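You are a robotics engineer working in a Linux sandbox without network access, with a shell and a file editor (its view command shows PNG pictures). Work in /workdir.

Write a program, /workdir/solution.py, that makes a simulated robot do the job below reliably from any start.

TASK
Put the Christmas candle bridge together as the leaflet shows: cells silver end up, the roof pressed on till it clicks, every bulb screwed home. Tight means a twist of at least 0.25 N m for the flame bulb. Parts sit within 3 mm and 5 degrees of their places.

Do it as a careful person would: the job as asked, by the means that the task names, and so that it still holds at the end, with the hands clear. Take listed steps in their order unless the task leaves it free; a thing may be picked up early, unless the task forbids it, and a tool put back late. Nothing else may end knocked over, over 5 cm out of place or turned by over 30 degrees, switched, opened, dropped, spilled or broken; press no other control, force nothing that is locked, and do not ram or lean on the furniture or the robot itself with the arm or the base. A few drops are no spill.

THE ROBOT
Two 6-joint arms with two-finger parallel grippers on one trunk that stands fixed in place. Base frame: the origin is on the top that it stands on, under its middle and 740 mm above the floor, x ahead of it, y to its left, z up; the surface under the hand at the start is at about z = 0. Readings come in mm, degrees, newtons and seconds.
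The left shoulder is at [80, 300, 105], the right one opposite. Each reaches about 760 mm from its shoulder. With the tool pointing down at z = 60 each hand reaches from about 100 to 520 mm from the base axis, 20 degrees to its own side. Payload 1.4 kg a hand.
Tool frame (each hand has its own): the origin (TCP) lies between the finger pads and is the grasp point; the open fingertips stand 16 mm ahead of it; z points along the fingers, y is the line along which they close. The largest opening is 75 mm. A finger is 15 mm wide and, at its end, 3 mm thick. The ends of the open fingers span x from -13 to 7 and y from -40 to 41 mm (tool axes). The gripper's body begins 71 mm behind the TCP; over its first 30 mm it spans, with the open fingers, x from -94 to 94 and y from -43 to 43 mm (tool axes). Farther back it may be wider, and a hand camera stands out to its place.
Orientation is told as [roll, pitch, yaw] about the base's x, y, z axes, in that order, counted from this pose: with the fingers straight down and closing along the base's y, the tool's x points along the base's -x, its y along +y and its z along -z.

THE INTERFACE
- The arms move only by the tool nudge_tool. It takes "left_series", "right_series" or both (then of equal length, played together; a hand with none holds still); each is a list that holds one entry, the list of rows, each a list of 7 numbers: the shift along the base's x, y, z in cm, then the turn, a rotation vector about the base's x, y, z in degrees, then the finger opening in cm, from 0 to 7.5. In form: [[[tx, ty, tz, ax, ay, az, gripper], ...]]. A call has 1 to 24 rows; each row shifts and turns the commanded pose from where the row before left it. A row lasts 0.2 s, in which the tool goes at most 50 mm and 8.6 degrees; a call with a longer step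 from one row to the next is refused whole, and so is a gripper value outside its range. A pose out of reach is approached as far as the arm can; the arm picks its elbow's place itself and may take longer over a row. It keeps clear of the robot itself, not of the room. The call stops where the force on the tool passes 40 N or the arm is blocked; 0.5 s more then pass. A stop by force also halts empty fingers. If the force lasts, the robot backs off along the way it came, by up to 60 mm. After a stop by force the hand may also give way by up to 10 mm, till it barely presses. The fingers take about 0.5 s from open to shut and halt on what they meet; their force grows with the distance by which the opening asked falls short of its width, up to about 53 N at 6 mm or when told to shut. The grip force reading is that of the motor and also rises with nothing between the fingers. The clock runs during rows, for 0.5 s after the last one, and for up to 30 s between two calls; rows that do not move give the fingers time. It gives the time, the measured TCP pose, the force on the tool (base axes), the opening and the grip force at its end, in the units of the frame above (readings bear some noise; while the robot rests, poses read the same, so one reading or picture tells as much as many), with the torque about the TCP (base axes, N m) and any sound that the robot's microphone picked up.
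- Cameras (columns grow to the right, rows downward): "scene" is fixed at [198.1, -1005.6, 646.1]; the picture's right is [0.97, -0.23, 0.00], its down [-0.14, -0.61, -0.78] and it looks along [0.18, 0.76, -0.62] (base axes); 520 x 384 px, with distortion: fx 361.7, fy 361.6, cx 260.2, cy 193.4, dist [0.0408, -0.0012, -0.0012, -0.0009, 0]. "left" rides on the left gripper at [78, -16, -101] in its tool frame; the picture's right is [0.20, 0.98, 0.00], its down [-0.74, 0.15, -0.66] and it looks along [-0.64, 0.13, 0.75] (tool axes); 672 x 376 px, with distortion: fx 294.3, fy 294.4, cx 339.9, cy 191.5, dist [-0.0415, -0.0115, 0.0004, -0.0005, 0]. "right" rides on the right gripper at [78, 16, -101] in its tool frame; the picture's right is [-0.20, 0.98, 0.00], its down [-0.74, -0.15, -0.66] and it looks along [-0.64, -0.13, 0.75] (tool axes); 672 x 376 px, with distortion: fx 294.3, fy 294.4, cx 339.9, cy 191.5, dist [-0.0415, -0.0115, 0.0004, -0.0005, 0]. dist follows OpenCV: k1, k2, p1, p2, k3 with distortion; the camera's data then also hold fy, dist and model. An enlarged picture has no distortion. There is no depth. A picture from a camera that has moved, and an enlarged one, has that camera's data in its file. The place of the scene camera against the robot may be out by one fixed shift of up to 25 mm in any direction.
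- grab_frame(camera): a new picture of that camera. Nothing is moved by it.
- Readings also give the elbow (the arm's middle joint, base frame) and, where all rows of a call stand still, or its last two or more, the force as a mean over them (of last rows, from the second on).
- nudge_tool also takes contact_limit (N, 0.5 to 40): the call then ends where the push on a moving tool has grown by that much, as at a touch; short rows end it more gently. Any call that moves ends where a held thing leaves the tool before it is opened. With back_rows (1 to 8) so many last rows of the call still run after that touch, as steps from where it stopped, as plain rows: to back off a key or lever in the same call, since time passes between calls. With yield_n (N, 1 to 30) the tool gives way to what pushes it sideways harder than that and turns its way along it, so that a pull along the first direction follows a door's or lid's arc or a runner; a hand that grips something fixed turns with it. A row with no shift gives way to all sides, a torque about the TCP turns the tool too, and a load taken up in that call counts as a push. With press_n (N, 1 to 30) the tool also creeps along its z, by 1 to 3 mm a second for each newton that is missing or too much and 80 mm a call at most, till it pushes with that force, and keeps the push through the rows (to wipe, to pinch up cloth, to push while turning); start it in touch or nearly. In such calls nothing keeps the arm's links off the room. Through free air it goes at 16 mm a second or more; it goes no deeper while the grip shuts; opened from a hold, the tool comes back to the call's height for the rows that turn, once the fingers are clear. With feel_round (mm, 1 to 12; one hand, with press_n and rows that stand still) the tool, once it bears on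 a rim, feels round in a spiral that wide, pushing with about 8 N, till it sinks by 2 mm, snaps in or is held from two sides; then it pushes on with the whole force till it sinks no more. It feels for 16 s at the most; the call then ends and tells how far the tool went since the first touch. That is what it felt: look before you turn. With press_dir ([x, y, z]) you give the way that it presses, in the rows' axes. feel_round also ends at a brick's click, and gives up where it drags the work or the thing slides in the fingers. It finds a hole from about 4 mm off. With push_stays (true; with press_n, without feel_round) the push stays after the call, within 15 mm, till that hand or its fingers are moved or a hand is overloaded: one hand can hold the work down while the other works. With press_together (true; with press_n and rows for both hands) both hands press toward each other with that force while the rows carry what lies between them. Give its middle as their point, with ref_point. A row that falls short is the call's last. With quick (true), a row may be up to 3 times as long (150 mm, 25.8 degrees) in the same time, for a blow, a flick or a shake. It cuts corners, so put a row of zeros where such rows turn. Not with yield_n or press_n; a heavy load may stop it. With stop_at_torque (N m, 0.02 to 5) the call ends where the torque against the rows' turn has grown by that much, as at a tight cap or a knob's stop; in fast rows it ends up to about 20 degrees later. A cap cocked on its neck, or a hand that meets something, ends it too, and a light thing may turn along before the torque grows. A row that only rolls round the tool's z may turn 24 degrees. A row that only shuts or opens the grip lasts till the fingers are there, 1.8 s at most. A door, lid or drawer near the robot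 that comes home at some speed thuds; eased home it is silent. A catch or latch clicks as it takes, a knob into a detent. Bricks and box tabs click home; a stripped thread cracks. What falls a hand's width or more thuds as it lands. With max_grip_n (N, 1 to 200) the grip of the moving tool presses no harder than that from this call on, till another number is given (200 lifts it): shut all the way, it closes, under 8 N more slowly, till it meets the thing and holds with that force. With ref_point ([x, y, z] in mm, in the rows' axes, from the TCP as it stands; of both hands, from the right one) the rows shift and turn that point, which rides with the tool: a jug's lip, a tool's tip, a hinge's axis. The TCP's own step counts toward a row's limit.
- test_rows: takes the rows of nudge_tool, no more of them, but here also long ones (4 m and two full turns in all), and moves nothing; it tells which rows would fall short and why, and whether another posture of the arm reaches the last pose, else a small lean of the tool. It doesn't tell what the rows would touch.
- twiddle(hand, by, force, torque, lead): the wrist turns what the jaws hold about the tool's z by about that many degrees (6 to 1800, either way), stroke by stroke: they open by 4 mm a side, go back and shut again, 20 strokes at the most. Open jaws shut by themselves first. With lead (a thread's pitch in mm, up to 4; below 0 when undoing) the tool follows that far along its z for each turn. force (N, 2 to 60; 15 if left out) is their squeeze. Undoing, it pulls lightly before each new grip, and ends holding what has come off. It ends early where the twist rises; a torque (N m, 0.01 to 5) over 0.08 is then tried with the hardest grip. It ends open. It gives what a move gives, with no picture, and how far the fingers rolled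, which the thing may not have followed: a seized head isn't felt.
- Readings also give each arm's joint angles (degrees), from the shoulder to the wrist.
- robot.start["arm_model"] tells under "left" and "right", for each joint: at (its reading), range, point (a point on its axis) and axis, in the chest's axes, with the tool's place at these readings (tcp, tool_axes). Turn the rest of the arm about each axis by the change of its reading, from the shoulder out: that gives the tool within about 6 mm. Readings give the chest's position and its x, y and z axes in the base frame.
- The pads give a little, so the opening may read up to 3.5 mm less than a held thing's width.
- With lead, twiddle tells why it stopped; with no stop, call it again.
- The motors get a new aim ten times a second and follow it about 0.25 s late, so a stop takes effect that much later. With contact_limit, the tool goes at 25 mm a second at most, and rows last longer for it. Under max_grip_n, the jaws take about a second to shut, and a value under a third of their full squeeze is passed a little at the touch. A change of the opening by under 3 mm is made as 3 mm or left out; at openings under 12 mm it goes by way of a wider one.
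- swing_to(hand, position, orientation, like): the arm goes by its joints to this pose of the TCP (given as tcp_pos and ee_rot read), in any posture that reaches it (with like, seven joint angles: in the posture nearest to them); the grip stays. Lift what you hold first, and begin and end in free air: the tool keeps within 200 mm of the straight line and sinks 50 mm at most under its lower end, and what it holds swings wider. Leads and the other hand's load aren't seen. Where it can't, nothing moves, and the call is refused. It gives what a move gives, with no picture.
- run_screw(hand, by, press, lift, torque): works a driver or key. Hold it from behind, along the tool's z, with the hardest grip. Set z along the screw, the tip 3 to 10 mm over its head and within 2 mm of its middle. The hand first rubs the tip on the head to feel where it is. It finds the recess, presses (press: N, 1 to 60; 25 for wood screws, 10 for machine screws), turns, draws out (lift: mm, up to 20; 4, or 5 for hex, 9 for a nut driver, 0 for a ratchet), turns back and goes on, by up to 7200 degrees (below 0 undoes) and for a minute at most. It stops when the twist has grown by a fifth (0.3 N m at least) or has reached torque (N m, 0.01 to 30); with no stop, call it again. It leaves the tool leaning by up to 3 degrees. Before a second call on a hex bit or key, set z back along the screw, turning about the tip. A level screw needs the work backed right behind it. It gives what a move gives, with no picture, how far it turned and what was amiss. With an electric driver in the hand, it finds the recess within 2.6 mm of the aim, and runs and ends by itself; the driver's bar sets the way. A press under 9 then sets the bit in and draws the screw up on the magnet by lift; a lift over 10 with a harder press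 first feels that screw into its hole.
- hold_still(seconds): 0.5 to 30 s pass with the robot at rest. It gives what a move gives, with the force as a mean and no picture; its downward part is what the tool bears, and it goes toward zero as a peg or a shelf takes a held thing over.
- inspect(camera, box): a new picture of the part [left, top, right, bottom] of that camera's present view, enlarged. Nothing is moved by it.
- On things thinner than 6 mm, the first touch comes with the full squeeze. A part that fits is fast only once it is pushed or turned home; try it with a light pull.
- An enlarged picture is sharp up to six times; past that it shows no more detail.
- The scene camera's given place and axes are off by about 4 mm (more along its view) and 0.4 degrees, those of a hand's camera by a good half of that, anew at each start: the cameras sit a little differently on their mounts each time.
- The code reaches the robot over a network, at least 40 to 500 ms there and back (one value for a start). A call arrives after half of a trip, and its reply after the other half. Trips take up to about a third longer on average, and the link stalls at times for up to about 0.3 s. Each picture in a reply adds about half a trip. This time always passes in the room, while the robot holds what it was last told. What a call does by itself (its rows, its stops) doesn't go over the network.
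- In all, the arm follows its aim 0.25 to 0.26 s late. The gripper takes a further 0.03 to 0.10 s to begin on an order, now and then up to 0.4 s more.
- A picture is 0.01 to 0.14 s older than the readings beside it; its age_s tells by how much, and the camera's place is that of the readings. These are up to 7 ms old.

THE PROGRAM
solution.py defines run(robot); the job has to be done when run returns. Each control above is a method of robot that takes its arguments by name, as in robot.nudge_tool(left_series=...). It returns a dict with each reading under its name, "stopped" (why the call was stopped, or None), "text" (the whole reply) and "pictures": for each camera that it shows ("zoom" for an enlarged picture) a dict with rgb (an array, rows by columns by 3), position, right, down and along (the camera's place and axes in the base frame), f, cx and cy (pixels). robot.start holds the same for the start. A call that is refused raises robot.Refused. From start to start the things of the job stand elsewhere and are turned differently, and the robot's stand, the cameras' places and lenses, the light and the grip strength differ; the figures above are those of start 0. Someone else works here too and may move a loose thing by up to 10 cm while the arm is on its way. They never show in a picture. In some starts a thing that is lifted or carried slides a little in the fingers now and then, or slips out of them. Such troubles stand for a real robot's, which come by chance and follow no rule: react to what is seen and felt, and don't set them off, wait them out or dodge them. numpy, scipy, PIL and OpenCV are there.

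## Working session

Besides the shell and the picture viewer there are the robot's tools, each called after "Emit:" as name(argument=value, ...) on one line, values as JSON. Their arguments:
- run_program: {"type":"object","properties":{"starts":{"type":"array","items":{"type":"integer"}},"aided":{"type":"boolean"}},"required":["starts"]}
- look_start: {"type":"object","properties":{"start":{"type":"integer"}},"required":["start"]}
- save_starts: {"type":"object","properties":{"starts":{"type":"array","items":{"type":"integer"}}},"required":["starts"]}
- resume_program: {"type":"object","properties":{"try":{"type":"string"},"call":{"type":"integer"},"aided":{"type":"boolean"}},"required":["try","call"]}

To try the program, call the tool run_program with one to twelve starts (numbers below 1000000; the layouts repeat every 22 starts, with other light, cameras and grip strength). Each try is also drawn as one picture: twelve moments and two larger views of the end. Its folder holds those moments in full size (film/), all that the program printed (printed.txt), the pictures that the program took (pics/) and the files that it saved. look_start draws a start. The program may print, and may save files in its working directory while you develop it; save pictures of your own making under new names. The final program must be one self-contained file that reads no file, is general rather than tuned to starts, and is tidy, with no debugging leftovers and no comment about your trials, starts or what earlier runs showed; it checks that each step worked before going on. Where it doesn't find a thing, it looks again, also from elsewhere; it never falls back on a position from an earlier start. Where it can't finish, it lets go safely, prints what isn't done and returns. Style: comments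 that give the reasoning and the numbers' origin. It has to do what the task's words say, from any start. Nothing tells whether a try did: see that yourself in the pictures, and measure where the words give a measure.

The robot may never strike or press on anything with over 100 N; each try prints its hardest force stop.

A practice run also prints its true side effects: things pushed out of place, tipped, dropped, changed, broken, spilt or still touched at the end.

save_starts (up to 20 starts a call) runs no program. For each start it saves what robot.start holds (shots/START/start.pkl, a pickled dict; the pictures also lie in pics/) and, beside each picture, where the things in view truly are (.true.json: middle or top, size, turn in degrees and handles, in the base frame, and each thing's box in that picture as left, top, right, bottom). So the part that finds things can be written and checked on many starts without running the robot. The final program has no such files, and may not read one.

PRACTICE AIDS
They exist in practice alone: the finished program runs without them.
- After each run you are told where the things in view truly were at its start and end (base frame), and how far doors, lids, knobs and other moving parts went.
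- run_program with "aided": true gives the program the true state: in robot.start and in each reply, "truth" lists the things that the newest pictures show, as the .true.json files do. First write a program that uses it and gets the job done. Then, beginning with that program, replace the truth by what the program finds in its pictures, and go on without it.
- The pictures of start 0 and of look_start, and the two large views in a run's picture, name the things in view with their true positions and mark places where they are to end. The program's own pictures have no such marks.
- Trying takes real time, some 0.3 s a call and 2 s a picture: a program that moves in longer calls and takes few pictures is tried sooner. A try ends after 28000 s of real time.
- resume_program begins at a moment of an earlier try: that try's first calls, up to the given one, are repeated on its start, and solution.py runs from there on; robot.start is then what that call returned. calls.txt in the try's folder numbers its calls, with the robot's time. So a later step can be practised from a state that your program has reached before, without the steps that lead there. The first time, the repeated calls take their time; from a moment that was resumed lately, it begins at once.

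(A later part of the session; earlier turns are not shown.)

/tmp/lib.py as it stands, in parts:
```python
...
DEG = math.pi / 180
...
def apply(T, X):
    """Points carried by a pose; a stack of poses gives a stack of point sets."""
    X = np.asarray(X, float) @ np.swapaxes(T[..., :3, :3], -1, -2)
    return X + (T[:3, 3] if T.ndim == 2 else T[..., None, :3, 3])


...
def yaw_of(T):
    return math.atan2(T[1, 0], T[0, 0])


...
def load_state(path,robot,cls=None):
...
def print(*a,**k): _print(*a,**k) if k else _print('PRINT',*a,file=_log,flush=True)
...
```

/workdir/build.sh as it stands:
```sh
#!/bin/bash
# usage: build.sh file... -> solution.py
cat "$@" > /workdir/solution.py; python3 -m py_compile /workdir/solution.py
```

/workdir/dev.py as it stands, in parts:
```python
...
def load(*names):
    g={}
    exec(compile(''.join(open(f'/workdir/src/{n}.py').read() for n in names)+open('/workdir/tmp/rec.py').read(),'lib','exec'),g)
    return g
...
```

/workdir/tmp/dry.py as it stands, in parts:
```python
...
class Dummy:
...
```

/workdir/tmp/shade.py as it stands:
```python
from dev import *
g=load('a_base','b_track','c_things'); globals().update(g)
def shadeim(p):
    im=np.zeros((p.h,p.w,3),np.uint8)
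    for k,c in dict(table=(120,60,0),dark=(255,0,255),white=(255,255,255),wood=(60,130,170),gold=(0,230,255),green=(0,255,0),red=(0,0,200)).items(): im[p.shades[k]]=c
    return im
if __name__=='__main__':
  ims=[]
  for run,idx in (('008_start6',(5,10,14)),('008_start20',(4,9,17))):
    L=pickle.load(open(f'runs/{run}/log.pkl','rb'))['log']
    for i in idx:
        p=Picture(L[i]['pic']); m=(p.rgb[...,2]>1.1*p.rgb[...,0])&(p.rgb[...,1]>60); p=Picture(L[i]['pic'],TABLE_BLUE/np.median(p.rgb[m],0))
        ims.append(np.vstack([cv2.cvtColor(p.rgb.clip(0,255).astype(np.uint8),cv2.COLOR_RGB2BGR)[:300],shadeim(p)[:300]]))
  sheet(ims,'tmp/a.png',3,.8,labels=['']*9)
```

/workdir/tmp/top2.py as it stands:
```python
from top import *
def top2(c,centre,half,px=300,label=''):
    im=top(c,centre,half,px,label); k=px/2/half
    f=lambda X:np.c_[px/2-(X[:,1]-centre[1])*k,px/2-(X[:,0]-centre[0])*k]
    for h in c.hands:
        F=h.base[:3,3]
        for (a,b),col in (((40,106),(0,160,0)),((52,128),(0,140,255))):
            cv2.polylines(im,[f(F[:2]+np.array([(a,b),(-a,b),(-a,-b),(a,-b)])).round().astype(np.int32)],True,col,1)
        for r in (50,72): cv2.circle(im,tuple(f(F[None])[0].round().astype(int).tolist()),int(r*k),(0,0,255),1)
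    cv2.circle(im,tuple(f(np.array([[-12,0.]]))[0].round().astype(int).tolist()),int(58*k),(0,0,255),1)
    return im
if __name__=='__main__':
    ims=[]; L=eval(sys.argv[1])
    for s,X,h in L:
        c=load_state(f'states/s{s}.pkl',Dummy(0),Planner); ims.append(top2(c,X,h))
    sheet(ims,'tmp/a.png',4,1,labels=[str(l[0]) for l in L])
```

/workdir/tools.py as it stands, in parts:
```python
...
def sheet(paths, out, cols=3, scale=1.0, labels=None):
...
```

```bash
cd /workdir && cat src/e_room.py; sed -n 1,143p src/d_belief.py | grep -n "def \|DOUBT\|class " 
```

```text
# ---------------------------------------------------------------- keeping clear

def balls_between(a, b, radius, count):
    return np.c_[np.linspace(a, b, count), np.full(count, radius)]


def hand_balls(sign, opening):
    """The gripper as balls (x, y, z, radius) in the tool's axes; small and close at the tips, where room is tight."""
    balls = []
    for z, count in ((14.5, 3), (8, 3), (1, 4), (-6, 5), (-13, 5), (-22, 5), (-33, 4), (-45, 4), (-58, 4)):
        r = np.interp(-z, -FINGER[:, 0], FINGER[:, 4]) / 2
        far = max(-7 - 0.8 * (16 - z), -30) - 1.42 * max(-13 - z, 0)
        for y in (opening / 2 + r, -opening / 2 - r):
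            balls.append(balls_between((7 - r, y, z), (far + r, y, z), r, count))
    for x in (-78, -52, -26, -2):
        balls.append(balls_between((x, -30, -85), (x, 30, -85), 15, 4))
    balls.append(balls_between((-44, 0, -112), (-44, 0, -166), 38, 3))
    balls.append(balls_between((5, 6 * sign, -115), (66, 14 * sign, -112), 10, 4))
    balls.append([(84, 16 * sign, -108, 18)])
    return np.vstack(balls)


def arm_balls(points, axes):
    """Upper arm, forearm and wrist as balls; the forearm leaves the elbow 60 mm to one side."""
    _, shoulder, elbow, wrist, centre, _ = np.moveaxis(points, -2, 0)
    along, across = unit(wrist - elbow), cross(unit(wrist - elbow), axes[..., 2, :])
    bend = elbow + 14.3 * along + 58.3 * across
    spans = ((shoulder, elbow, (0.5, 0.67, 0.83, 1)), (bend, wrist, (0, 0.17, 0.33, 0.5, 0.67, 0.83, 1)), (wrist, centre, (0.5,)),
             (centre, centre + 45 * cross(unit(centre - wrist), axes[..., 3, :]), (1,)))
    X = np.stack([a + s * (b - a) for a, b, shares in spans for s in shares], -2)
    return X, np.array([44.0, 44, 44, 52, 48] + [40] * 8)


class Obstacles:
    """Prisms with rounded edges, each given as (T, half sizes, radius)."""

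    def __init__(self, prisms):
        self.prisms = []
        for T, half, radius in prisms:
            extent = np.abs(T[:3, :3]) @ (half + (radius, radius, 0))
            self.prisms.append((inv(T), half, radius, T[:3, 3] - extent, T[:3, 3] + extent))

    def distances(self, X, radii, far=30.0):
        """For each set of balls in the stack X, how far it is from each prism, counted up to `far`."""
        sets, radii = len(X), np.tile(radii, len(X))
        X = X.reshape(-1, 3)
        found = np.full((sets, len(self.prisms)), far)
        low, high = X.T - radii - far, X.T + radii + far
        all_low, all_high = low.min(1), high.max(1)
        for k, (M, half, radius, lo, hi) in enumerate(self.prisms):
            if (all_low > hi).any() or (all_high < lo).any():
                continue
            near = np.flatnonzero((low[2] < hi[2]) & (low[0] < hi[0]) & (high[0] > lo[0]) & (low[1] < hi[1]) & (high[1] > lo[1]))
            out = np.abs(apply(M, X[near])) - half
            side, end = np.hypot(np.maximum(out[:, 0], 0), np.maximum(out[:, 1], 0)) - radius, out[:, 2]
            d = np.full(len(X), far)
            d[near] = np.hypot(np.maximum(side, 0), np.maximum(end, 0)) + np.minimum(np.maximum(side, end), 0) - radii[near]
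            found[:, k] = d.reshape(sets, -1).min(1)
        return found


class Room(Obstacles):
    """What one arm has to keep clear of. Its hand also stays above the height `floor`."""
    # The robot refuses to bring a hand, as its readings have it, into this space round the arms' feet, or so near to its own
    # shoulder; both mapped with test_rows.
    SHOULDER_GUARD = 53.0
    GUARDED = Obstacles([(pose((60, y, 0)), np.array(half), radius) for y in (-300, 300)
                         for half, radius in (((3, 71, 60), 42.0), ((0, 0, 142), 56.0))])

    def __init__(self, arm, prisms, floor=0.0):
        super().__init__(prisms)
        self.arm, self.floor = arm, floor

    def clearances(self, Q, balls):
        """For each posture, how far the arm and the balls on its tool are from each prism, from the robot, and last from the floor.

        What is far from the fingertips is less exactly known and modelled, so it is counted up to 5 mm larger."""
        eye, points, axes = self.arm.links(Q)
        X = apply(eye @ self.arm.tcp, balls[:, :3])
        radii = balls[:, 3] + np.clip((-balls[:, 2] - 20) / 15, 0, 5)
        links, thick = arm_balls(points, axes)
        own = np.linalg.norm(X[:, ::4, None] - links[:, None, :4], axis=-1) - radii[::4, None] - thick[:4] - 24
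        read = apply(self.arm.forward(Q), balls[:, :3])
        guarded = np.minimum(self.GUARDED.distances(read, radii).min(1),
                             (np.linalg.norm(read - self.arm.frames(Q)[1][:, 1:2], axis=-1) - radii).min(1) - self.SHOULDER_GUARD)
        return np.c_[self.distances(np.concatenate([X, links], 1), np.r_[radii, thick]), own.min((1, 2)), guarded,
                     (links[..., 2] - thick).min(1), (X[..., 2] - radii).min(1) - self.floor]

    def clearance(self, Q, balls):
        return self.clearances(Q, balls).min(1) if len(Q) else np.zeros(0)


LEVERS = np.array([450.0, 450, 350, 260, 210, 130])  # about how far the hand's outermost part goes for a radian


def length(dq):
    return np.linalg.norm(dq * LEVERS, axis=-1)


def find_route(room, start, goal, balls, rng, margin=14.0):
    """Corners of a free way in joint space, or None. Two trees grow toward each other, then corners are cut."""
    ends = np.array([start, goal])
    tight = room.clearances(ends, balls) - 1  # what is close at either end may be left or neared along a slope

    def free_share(a, b):
        count = int(length(b - a) / 9) + 2
        Q = np.linspace(a, b, count)
        need = np.minimum((tight + 0.12 * length(Q[:, None] - ends)[..., None]).min(1), margin)
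        hit = np.flatnonzero((room.clearances(Q, balls) < need).any(1))
        return 1.0 if len(hit) == 0 else max(hit[0] - 2, 0) / count

    def grow(tree, toward, most):
        k = int(np.argmin(length(np.array([q for q, _ in tree]) - toward)))
        a = tree[k][0]
        b = a + (toward - a) * min(1.0, most / max(length(toward - a), 1e-6))
        share = free_share(a, b)
        if share > 0:
            tree.append((a + share * (b - a), k))
        return share

    def branch(tree):
        k, way = len(tree) - 1, []
        while k is not None:
            way.append(tree[k][0])
            k = tree[k][1]
        return way

    if free_share(start, goal) == 1:
        return [start, goal]
    trees, limits = ([(start, None)], [(goal, None)]), room.arm.limits + np.radians([4, -4])
    for turn in range(700):
        mine, other = trees[turn % 2], trees[1 - turn % 2]
        # Samples lie between the ends, with the arm drawn back and up, and spread wider as the search goes on.
        sample = start + rng.random(6) * (goal - start) - rng.random() * np.radians([0, 30, 10, 0, 0, 0])
        sample = np.clip(sample + rng.normal(size=6) * (0.15 + turn / 400), *limits.T)
        if grow(mine, sample, 250) > 0 and grow(other, mine[-1][0], 9e3) == 1:
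            break
    else:
        return None
    way = branch(trees[0])[::-1] + branch(trees[1])[1:]
    for _ in range(25):
        i, j = np.sort(rng.choice(len(way) - 1, 2))
        a, b = (way[k] + rng.random() * (way[k + 1] - way[k]) for k in (i, j))
        if i < j and free_share(a, b) == 1:
            way = way[:i + 1] + [a, b] + way[j + 1:]
    corners, i = [start], 0
    while i < len(way) - 1:
        i = next(j for j in range(len(way) - 1, i, -1) if j == i + 1 or free_share(way[i], way[j]) == 1)
        corners.append(way[i])
    return corners
5:class Arm(Chain):
12:    DOUBT = np.r_[[12, 12, 8], np.radians(np.r_[[1.5] * 3, [1, 1, 1, 3, 3, 3], [0.25] * 12, [0, .1, .1, .5, .5, .5]]),
15:    def __init__(self, start, hand):
23:    def terms(self, q):
32:    def links(self, q):
38:    def eye(self, q=None):
41:    def tool(self, q=None):
44:    def solve(self, T):
52:    def leeway(self, q):
57:    def effect(self, X):
61:        def about(directions, origins):
68:    def amend(self, step):
74:class Thing:
77:    def __init__(self, kind, T):
82:    def amend(self, step):
86:class Belief:
89:    def __init__(self):
92:    def add(self, member, cov):
99:    def remove(self, member):
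106:    def doubt(self, member):
109:    def loosen(self, member, cov):
112:    def arrive(self, arm, q):
123:    def seen_from(self, arm, thing):
131:    def absorb(self, H, S, step, info):
140:    def pin(self, arm, thing, T, cov):
```

```bash
cd /workdir && cat tmp/rs.py | head -20; cat > tmp/l20.py <<'EOF'
from top2 import *
c=load_state('states/s20.pkl',Dummy(0),Planner)
for t in c.things: print(t.kind.name,apply(t.T,t.kind.centre).round(),t.T[:3,2].round(2), round(yaw_of(t.T)/DEG))
print('leaflet',c.leaflet.T[:3,3].round(),yaw_of(c.leaflet.T)/DEG,[h.foot for h in c.hands])
sheet([top2(c,(400,0),600,700),top2(c,(660,-300),200,700)],'tmp/a.png',2,1)
EOF
./py tmp/l20.py; python3 -c "
import json
for s in (20,):
    d=json.load(open(f'/workdir/shots/{s}/pics/000_scene.true.json')) if __import__('os').path.exists(f'/workdir/shots/{s}/pics/000_scene.true.json') else None
    print(d if d is None else str(d)[:1500])
"; ls shots/20 shots/20/pics
```

```text
# replays the pictures of a recorded survey
from dev import *
g=load(*ALL); globals().update(g)
from dry import Dummy
from shade import shadeim
def replay(run,upto=999,verbose=False):
    D=loadlog(run); R=Dummy(0); R.start=D['start']; c=Crew(R); H={h.hand:h for h in c.hands}; n=0; first={h:0 for h in H}; c.shots=[]
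    for name,k,r,Q in D['log']:
        if name=='nudge_tool':
            for h in c.hands:
                if h.hand+'_series' in k: h.reply=r
        if name!='grab_frame' or k['camera']=='scene': continue
        h=H[k['camera']]; d=r['pictures'][h.hand]
        for o in c.hands: c.belief.arrive(o,Q[o.hand])
        c.shots.append((h,h.q,d,h.reply))
        if c.bridge is None:
            c.gains[h.hand]=balance(d); pic=c.picture(h,d); T,sc=find_bridge(pic)
            if sc>.45:
                c.bridge=c.add(BRIDGE,T)
                if c.track(h,pic,c.bridge,T): c.site=c.bridge.T
bridge [ 406. -223.   78.] [0. 0. 1.] 46
cell [ 163. -344.   25.] [ 0. -0.  1.] 0
bulb [ 725. -392.   11.] [-0.89  0.46  0.  ] 118
bulb [ 539. -400.   11.] [-0.85  0.53  0.  ] 135
sleeve [104. -40.  31.] [-0.  0.  1.] 0
dish [ 207. -271.    5.] [-0. -0.  1.] 0
peg strip [168.  28.  17.] [ 0. -0.  1.] 46
bulb strip [ 633. -399.    9.] [-0. -0.  1.] 40
sleeve [ 103. -187.   31.] [-0.  0.  1.] 0
sleeve [  10. -134.   31.] [ 0. -0.  1.] 0
bulb [ 703. -590.   10.] [-0.94 -0.34  0.  ] -95
dish [ 728. -511.   10.] [-0.01  0.01  1.  ] 0
dish [128. 221.   6.] [ 0. -0.  1.] 0
dish [305. 182.   6.] [-0. -0.  1.] 0
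bulb [ 638. -354.   10.] [-0.69  0.72  0.  ] 116
sleeve [-50.  62.  31.] [ 0. -0.  1.] 0
sleeve [  9. 106.  31.] [ 0. -0.  1.] 0
dish [ 320. -295.    6.] [-0. -0.  1.] 0
bulb [ 354. -333.   10.] [ 0.5  -0.87  0.  ] -66
dish [ 136. -123.    6.] [-0. -0.  1.] 0
cell block [ 450. -435.   11.] [-0. -0.  1.] 46
cell [ 388. -486.   24.] [-0. -0.  1.] 0
roof [ 572. -595.   20.] [ 0.02 -0.02  1.  ] 17
leaflet [ 730. -338.   -0.] 47.55983679141001 [array([ 60., 300., 105.]), array([  60., -300.,  105.])]
{'time_s': 0.0, 'things': [{'name': 'drip dish', 'centre': [135.0, 219.0, 6.0], 'size': [42.0, 40.0, 12.0], 'yaw': 105.0, 'tilt': 0, 'foot_top_z': [0.0, 12.0], 'box': [193, 120, 204, 128]}, {'name': 'candle sleeve', 'centre': [13.0, -134.0, 31.0], 'size': [22.0, 22.0, 62.0], 'yaw': -47.0, 'tilt': 0, 'foot_top_z': [0.0, 62.0], 'box': [118, 154, 130, 173]}, {'name': 'drip dish', 'centre': [208.0, -275.0, 6.0], 'size': [42.0, 40.0, 12.0], 'yaw': -172.0, 'tilt': 0, 'foot_top_z': [0.0, 12.0], 'box': [153, 199, 168, 211]}, {'name': 'drip dish', 'centre': [138.0, -125.0, 6.0], 'size': [42.0, 40.0, 12.0], 'yaw': -125.0, 'tilt': 0, 'foot_top_z': [0.0, 12.0], 'box': [155, 169, 168, 178]}, {'name': 'candle sleeve', 'centre': [15.0, 105.0, 31.0], 'size': [22.0, 22.0, 62.0], 'yaw': 41.0, 'tilt': 0, 'foot_top_z': [0.0, 62.0], 'box': [153, 120, 161, 137]}, {'name': 'drip dish', 'centre': [311.0, 178.0, 6.0], 'size': [42.0, 40.0, 12.0], 'yaw': -83.0, 'tilt': 0, 'foot_top_z': [0.0, 12.0], 'box': [232, 130, 243, 138]}, {'name': 'candle sleeve', 'centre': [107.0, -42.0, 31.0], 'size': [22.0, 22.0, 62.0], 'yaw': 69.0, 'tilt': 0, 'foot_top_z': [0.0, 62.0], 'box': [158, 143, 168, 161]}, {'name': 'drip dish', 'centre': [320.0, -300.0, 6.0], 'size': [42.0, 40.0, 12.0], 'yaw': 130.0, 'tilt': 0, 'foot_top_z':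 [0.0, 12.0], 'box': [185, 211, 200, 223]}, {'name': 'candle sleeve', 'centre': [105.0, -189.0, 31.0], 'size': [22.0, 22.0, 62.0], 'yaw': 59.0, 'tilt': 0, 'foot_top_z': [0.0, 62.0], 'box': [136, 1
shots/20:
pics
start.pkl

shots/20/pics:
000_left.json
000_left.png
000_left.true.json
000_right.json
000_right.png
000_right.true.json
000_scene.json
000_scene.png
000_scene.true.json
```

View /workdir/tmp/a.png

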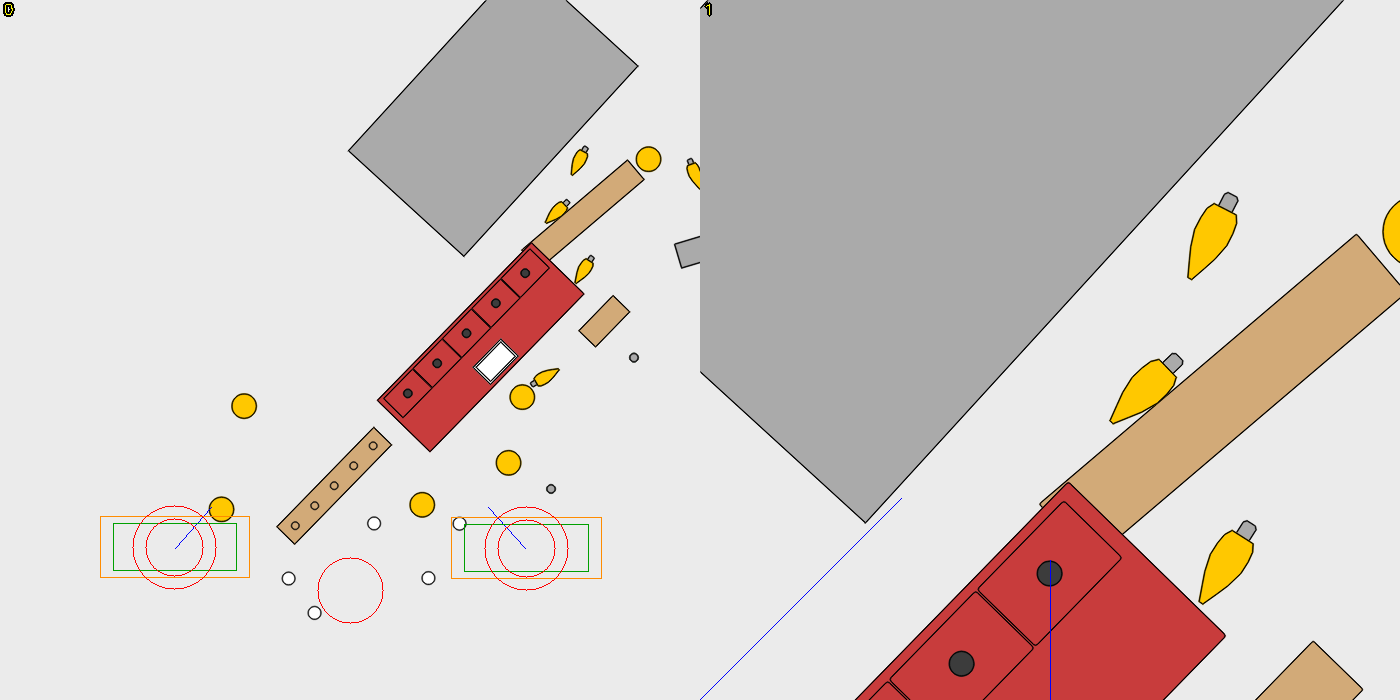

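```bash
cd /workdir && ls && wc -l src/* && ./build.sh src/[a-z]_*.py src/z_run.txt && wc -l solution.py && python3 -m py_compile solution.py && df -h . | tail -1 && nproc
```

```text
__pycache__
b.sh
build.sh
dev.py
kin.py
old
pics
py
runs
shapefit.py
shots
solution.py
src
start0
states
tmp
tools.py
truth.py
   180 src/a_base.py
   377 src/b_track.py
   119 src/c_things.py
   143 src/d_belief.py
   152 src/e_room.py
   208 src/f_move.py
   279 src/g_scene.py
   243 src/h_crew.py
   229 src/i_plan.py
   174 src/j_hand.py
   253 src/k_fit.py
   139 src/l_job.py
    11 src/z_run.txt
  2507 total
2507 solution.py
/dev/vda        252G  8.9G   73G  11% /
2
```

```bash
cd /workdir && cat src/z_run.txt && cat src/l_job.py
```

```text
def run(robot):
    job = Job(robot)
    try:
        job.work()
    except (Trouble, robot.Refused) as why:
        print(why)
    job.leave()
    left = [goal.name for goal in GOALS if goal not in job.done]
    print("Not done: " + ", ".join(left) if left else "The candle bridge is put together.")


# ---------------------------------------------------------------- the job

class Job(Fitter):
    """Works through the goals. Whatever goes wrong, it frees its hands, looks at how things stand, and goes on from there."""

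    def __init__(self, robot):
        super().__init__(robot)
        self.done, self.wanted = [], None

    def plan(self, goal):
        """What to take next and how: a part for this goal, or else one that lies on or close beside such a part."""
        if not self.loose(goal.kind):
            self.wants = np.ones(len(self.grid))
            self.search(most=25)
        things = [t for t in self.loose(goal.kind) if t is self.parts.get(goal)] or self.loose(goal.kind)
        free = [t for t in things if not self.blockers(t)]
        if free:
            taking, stations = self.choose(free, goal)
            if taking[0] < np.inf:
                return taking[1:], stations

        def apart(other):
            return min(norm(apply(other.T, other.kind.centre) - apply(t.T, t.kind.centre)) for t in things)

        beside = sorted((t for kind in PARTS for t in self.loose(kind) if things and 0 < apart(t) < 80), key=apart)
        for other in [b for t in things for b in self.blockers(t)] + beside:
            if not self.blockers(other):
                taking, stations = self.choose([other], [g for g in GOALS if g.kind is other.kind][-1], at_once=False)
                if taking[0] < np.inf:
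                    return taking[1:], stations
        self.dead_ends += 1
        for thing in things:  # it may only seem so because it was seen from afar
            X = apply(thing.T, thing.kind.centre)
            hand = min(self.hands, key=lambda h: norm(X - h.foot))
            self.look_at(hand, X)
            if thing in self.things:
                self.peer(hand, thing)
        raise Trouble(f"no {goal.kind.name} can be reached")

    def fetch(self, goal):
        """Take a part so that it can be fitted, by way of the table if need be. Returns the hand that holds it."""
        for _ in range(8):
            (hand, thing, hold, part, tool), stations = self.plan(goal)
            self.wanted = thing
            self.take(hand, thing, hold, part, tool)
            self.parts.pop(goal, None)
            grips = inv(thing.grip)[None]
            at_once = self.fitting(hand, hold, goal, grips)[0].min() if thing.kind is goal.kind else np.inf
            if self.engaged(hand, goal) or stations is None and at_once < 10:
                return hand
            cost, tools = self.laying(hand, hold, stations or self.way_stations(goal), grips)
            if at_once < cost.min(initial=40):
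                return hand
            if cost.min(initial=np.inf) < np.inf:
                self.lay(hand, tools[np.unravel_index(cost.argmin(), cost.shape)])
            else:
                self.put_aside(hand)
        raise Trouble(f"no good hold on a {goal.kind.name}")

    def attempt(self, goal):
        if not self.seated(goal):
            hand = self.fetch(goal)
            hand.heard = ""
            if not self.engaged(hand, goal):
                self.thread(hand, goal)
            if goal.kind is not BULB:
                self.push_home(hand, goal)
            self.let_go(hand, goal)
            if not self.seated(goal):
                raise Trouble("it does not sit in its place")
        if goal.kind is BULB:
            self.wanted = self.parts[goal]
            self.screw(goal)

    def free(self, hand, goal):
        """Bring a hand up out of the work, and put down what it holds. A part that has left it may have fallen into its seat."""
        thing, opening = hand.load, hand.reading("finger_gap")
        if thing is None:
            if hand.opening == 0 and opening > 3:
                hand.set_opening(min(opening + 11, 75))
            self.lift(hand, RISE * (hand.tool()[2, 3] < 200))
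            return
        x, y, z = self.offset(hand, goal)[:3, 3]
        at_seat = thing.kind is goal.kind and math.hypot(x, y) < 15
        if opening > 3:
            self.lift(hand, max(goal.rise - z, 10) if at_seat else RISE)
            self.put_aside(hand)
        elif at_seat:
            self.let_go(hand, goal)
        else:
            hand.load = None
            self.forget(thing)

    def recover(self, goal):
        """After a trouble. A part that has thwarted three tries is perhaps not what or where it seems, and is sought anew."""
        thing, self.wanted = self.wanted, None
        if thing:
            thing.failures += 1
        for hand in [h for h in self.hands if h not in self.parked]:
            spot = hand.tool()[:3, 3]
            self.free(hand, goal)
            if thing and thing.failures >= 3 and thing.place is None and thing not in self.parts.values():
                self.forget(thing)
            self.search(spot, least=1, most=6)

    def achieve(self, goal):
        troubled, self.dead_ends = False, 0
        for _ in range(12):
            if self.dead_ends > 4:
                break
            try:
                if troubled:
                    self.recover(goal)
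                self.attempt(goal)
                return True
            except (Trouble, self.robot.Refused) as why:
                print(f"{goal.name}: {why}")
                troubled = True
        return False

    def work(self):
        self.survey()
        for goal in GOALS:
            if not self.achieve(goal):
                break
            self.done.append(goal)

    def leave(self):
        """Put down whatever is held, and take the hands away."""
        for hand in self.hands:
            for _ in range(3):
                with contextlib.suppress(Trouble, self.robot.Refused):
                    if len(self.done) < len(GOALS) and self.grid is not None and hand not in self.parked:
                        self.free(hand, GOALS[len(self.done)])
                    if hand.parking is not None:
                        self.park(hand)
                    break
```

Emit:
run_program(starts=[110,133,156])

```text
start 110: the program ran to its end; ended at 2045 s after 1220 calls; force stops 0; side effects: none; picture: runs/038_start110/film.png
truly, at the start (base frame, mm): drip dish middle [259.0, 197.0, 6.0], turned 6.0 degrees; candle sleeve middle [231.0, 22.0, 31.0], turned -140.0 degrees; drip dish middle [602.0, 72.0, 6.0], turned -150.0 degrees; candle sleeve middle [349.0, 116.0, 31.0], turned 28.0 degrees; drip dish middle [277.0, 119.0, 6.0], turned -6.0 degrees; candle sleeve middle [289.0, 69.0, 31.0], turned 10.0 degrees; candle sleeve middle [210.0, 101.0, 31.0], turned 149.0 degrees; drip dish middle [484.0, -174.0, 6.0], turned -148.0 degrees; candle sleeve middle [218.0, -77.0, 31.0], turned -45.0 degrees; green cell middle [472.0, -322.0, 25.0], turned 45.0 degrees; green cell middle [200.0, -475.0, 25.0], turned -53.0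 degrees; flame bulb middle [349.0, -586.0, 10.0], turned 82.0 degrees; flame bulb middle [312.0, -457.0, 10.0], turned -82.0 degrees; flame bulb middle [171.0, -389.0, 10.0], turned -153.0 degrees; flame bulb middle [220.0, -535.0, 10.0], turned -28.0 degrees; flame bulb middle [326.0, -652.0, 10.0], turned -134.0 degrees
truly, at the end (base frame, mm): drip dish middle [415.0, -277.0, 70.0], turned -14.0 degrees; candle sleeve middle [414.0, -349.0, 74.0], turned 118.0 degrees; drip dish middle [416.0, -205.0, 94.0], turned 132.0 degrees; candle sleeve middle [417.0, -133.0, 98.0], turned 53.0 degrees; drip dish middle [414.0, -349.0, 46.0], turned -116.0 degrees; candle sleeve middle [418.0, -61.0, 74.0], turned 39.0 degrees; drip dish middle [418.0, -61.0, 46.0], turned 153.0 degrees; candle sleeve middle [415.0, -277.0, 98.0], turned 82.0 degrees; drip dish middle [417.0, -134.0, 70.0], turned -105.0 degrees; candle sleeve middle [417.0, -205.0, 122.0], turned 176.0 degrees; flame bulb middle [417.0, -133.0, 148.0], turned 53.0 degrees; flame bulb middle [414.0, -349.0, 124.0], turned -44.0 degrees; flame bulb middle [416.0, -205.0, 172.0], turned 110.0 degrees; flame bulb middle [418.0, -61.0, 124.0], turned -30.0 degrees; flame bulb middle [415.0, -277.0, 148.0], turned -36.0 degrees; cell holder middle [255.0, -380.0, 11.0], turned -90.0 degrees
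dish 3: the dish has shifted in the fingers
The candle bridge is put together.

start 133: the program ran to its end; ended at 1903 s after 1193 calls; force stops 0; side effects: none; picture: runs/038_start133/film.png
truly, at the start (base frame, mm): drip dish middle [255.0, 120.0, 6.0], turned -81.0 degrees; candle sleeve middle [360.0, -95.0, 22.0], turned -128.0 degrees; drip dish middle [131.0, 151.0, 6.0], turned -84.0 degrees; candle sleeve middle [359.0, 220.0, 31.0], turned -7.0 degrees; drip dish middle [579.0, -99.0, 6.0], turned 53.0 degrees; candle sleeve middle [315.0, 115.0, 31.0], turned -70.0 degrees; drip dish middle [556.0, -3.0, 6.0], turned -81.0 degrees; candle sleeve middle [259.0, 19.0, 31.0], turned 122.0 degrees; drip dish middle [187.0, 81.0, 6.0], turned -23.0 degrees; candle sleeve middle [244.0, 106.0, 43.0], turned 8.0 degrees; green cell middle [167.0, -486.0, 30.0], turned -96.0 degrees; flame bulb middle [433.0, -703.0, 10.0], turned -25.0 degrees; flame bulb middle [390.0, -809.0, 10.0], turned 150.0 degrees; flame bulb middle [426.0, -615.0, 10.0], turned -91.0 degrees; flame bulb middle [236.0, -715.0, 10.0], turned 36.0 degrees; flame bulb middle [285.0, -697.0, 10.0], turned -86.0 degrees
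truly, at the end (base frame, mm): drip dish middle [415.0, -300.0, 94.0], turned -71.0 degrees; candle sleeve middle [414.0, -300.0, 122.0], turned 107.0 degrees; drip dish middle [415.0, -443.0, 46.0], turned 94.0 degrees; candle sleeve middle [414.0, -228.0, 98.0], turned -81.0 degrees; drip dish middle [414.0, -228.0, 70.0], turned 14.0 degrees; candle sleeve middle [415.0, -443.0, 74.0], turned -116.0 degrees; drip dish middle [415.0, -371.0, 70.0], turned -61.0 degrees; candle sleeve middle [415.0, -372.0, 98.0], turned -82.0 degrees; drip dish middle [414.0, -156.0, 46.0], turned 27.0 degrees; candle sleeve middle [413.0, -156.0, 74.0], turned -21.0 degrees; flame bulb middle [414.0, -300.0, 172.0], turned -75.0 degrees; flame bulb middle [415.0, -372.0, 148.0], turned -11.0 degrees; flame bulb middle [414.0, -228.0, 148.0], turned -95.0 degrees; flame bulb middle [415.0, -444.0, 124.0], turned -22.0 degrees; flame bulb middle [414.0, -156.0, 124.0], turned -110.0 degrees; cottage roof middle [344.0, -300.0, 67.0], turned -89.0 degrees
The candle bridge is put together.

start 156: the program ran to its end; ended at 1931 s after 1361 calls; force stops 0; side effects: none; picture: runs/038_start156/film.png
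truly, at the start (base frame, mm): drip dish middle [287.0, 371.0, 6.0], turned -163.0 degrees; candle sleeve middle [328.0, 340.0, 10.0], turned 55.0 degrees; drip dish middle [453.0, 471.0, 6.0], turned -10.0 degrees; candle sleeve middle [278.0, 430.0, 31.0], turned -17.0 degrees; drip dish middle [270.0, 239.0, 6.0], turned 39.0 degrees; candle sleeve middle [449.0, 378.0, 31.0], turned 68.0 degrees; drip dish middle [232.0, -13.0, 6.0], turned 107.0 degrees; candle sleeve middle [174.0, 466.0, 31.0], turned -6.0 degrees; drip dish middle [119.0, -74.0, 6.0], turned 53.0 degrees; candle sleeve middle [192.0, 313.0, 31.0], turned -11.0 degrees; green cell middle [285.0, 51.0, 25.0], turned 78.0 degrees; green cell middle [329.0, -492.0, 25.0], turned -5.0 degrees; flame bulb middle [269.0, -270.0, 10.0], turned -149.0 degrees; flame bulb middle [349.0, -396.0, 10.0], turned -1.0 degrees; flame bulb middle [411.0, -519.0, 10.0], turned -66.0 degrees; flame bulb middle [229.0, -248.0, 10.0], turned 7.0 degrees
truly, at the end (base frame, mm): drip dish middle [414.0, 72.0, 70.0], turned 178.0 degrees; candle sleeve middle [413.0, 1.0, 122.0], turned 150.0 degrees; drip dish middle [413.0, -71.0, 70.0], turned -127.0 degrees; candle sleeve middle [414.0, 144.0, 74.0], turned -107.0 degrees; drip dish middle [415.0, 144.0, 46.0], turned 39.0 degrees; candle sleeve middle [414.0, 72.0, 98.0], turned -79.0 degrees; drip dish middle [414.0, 0.0, 94.0], turned 151.0 degrees; candle sleeve middle [414.0, -71.0, 98.0], turned 161.0 degrees; drip dish middle [414.0, -143.0, 46.0], turned -17.0 degrees; candle sleeve middle [414.0, -144.0, 74.0], turned -126.0 degrees; flame bulb middle [414.0, -72.0, 148.0], turned 88.0 degrees; flame bulb middle [414.0, 0.0, 172.0], turned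 -68.0 degrees; flame bulb middle [414.0, 144.0, 124.0], turned -114.0 degrees; flame bulb middle [414.0, 72.0, 148.0], turned 64.0 degrees; flame bulb middle [414.0, -144.0, 124.0], turned 76.0 degrees; cottage roof middle [344.0, 1.0, 67.0], turned 90.0 degrees
dish 1: the dish does not go in
The candle bridge is put together.
```

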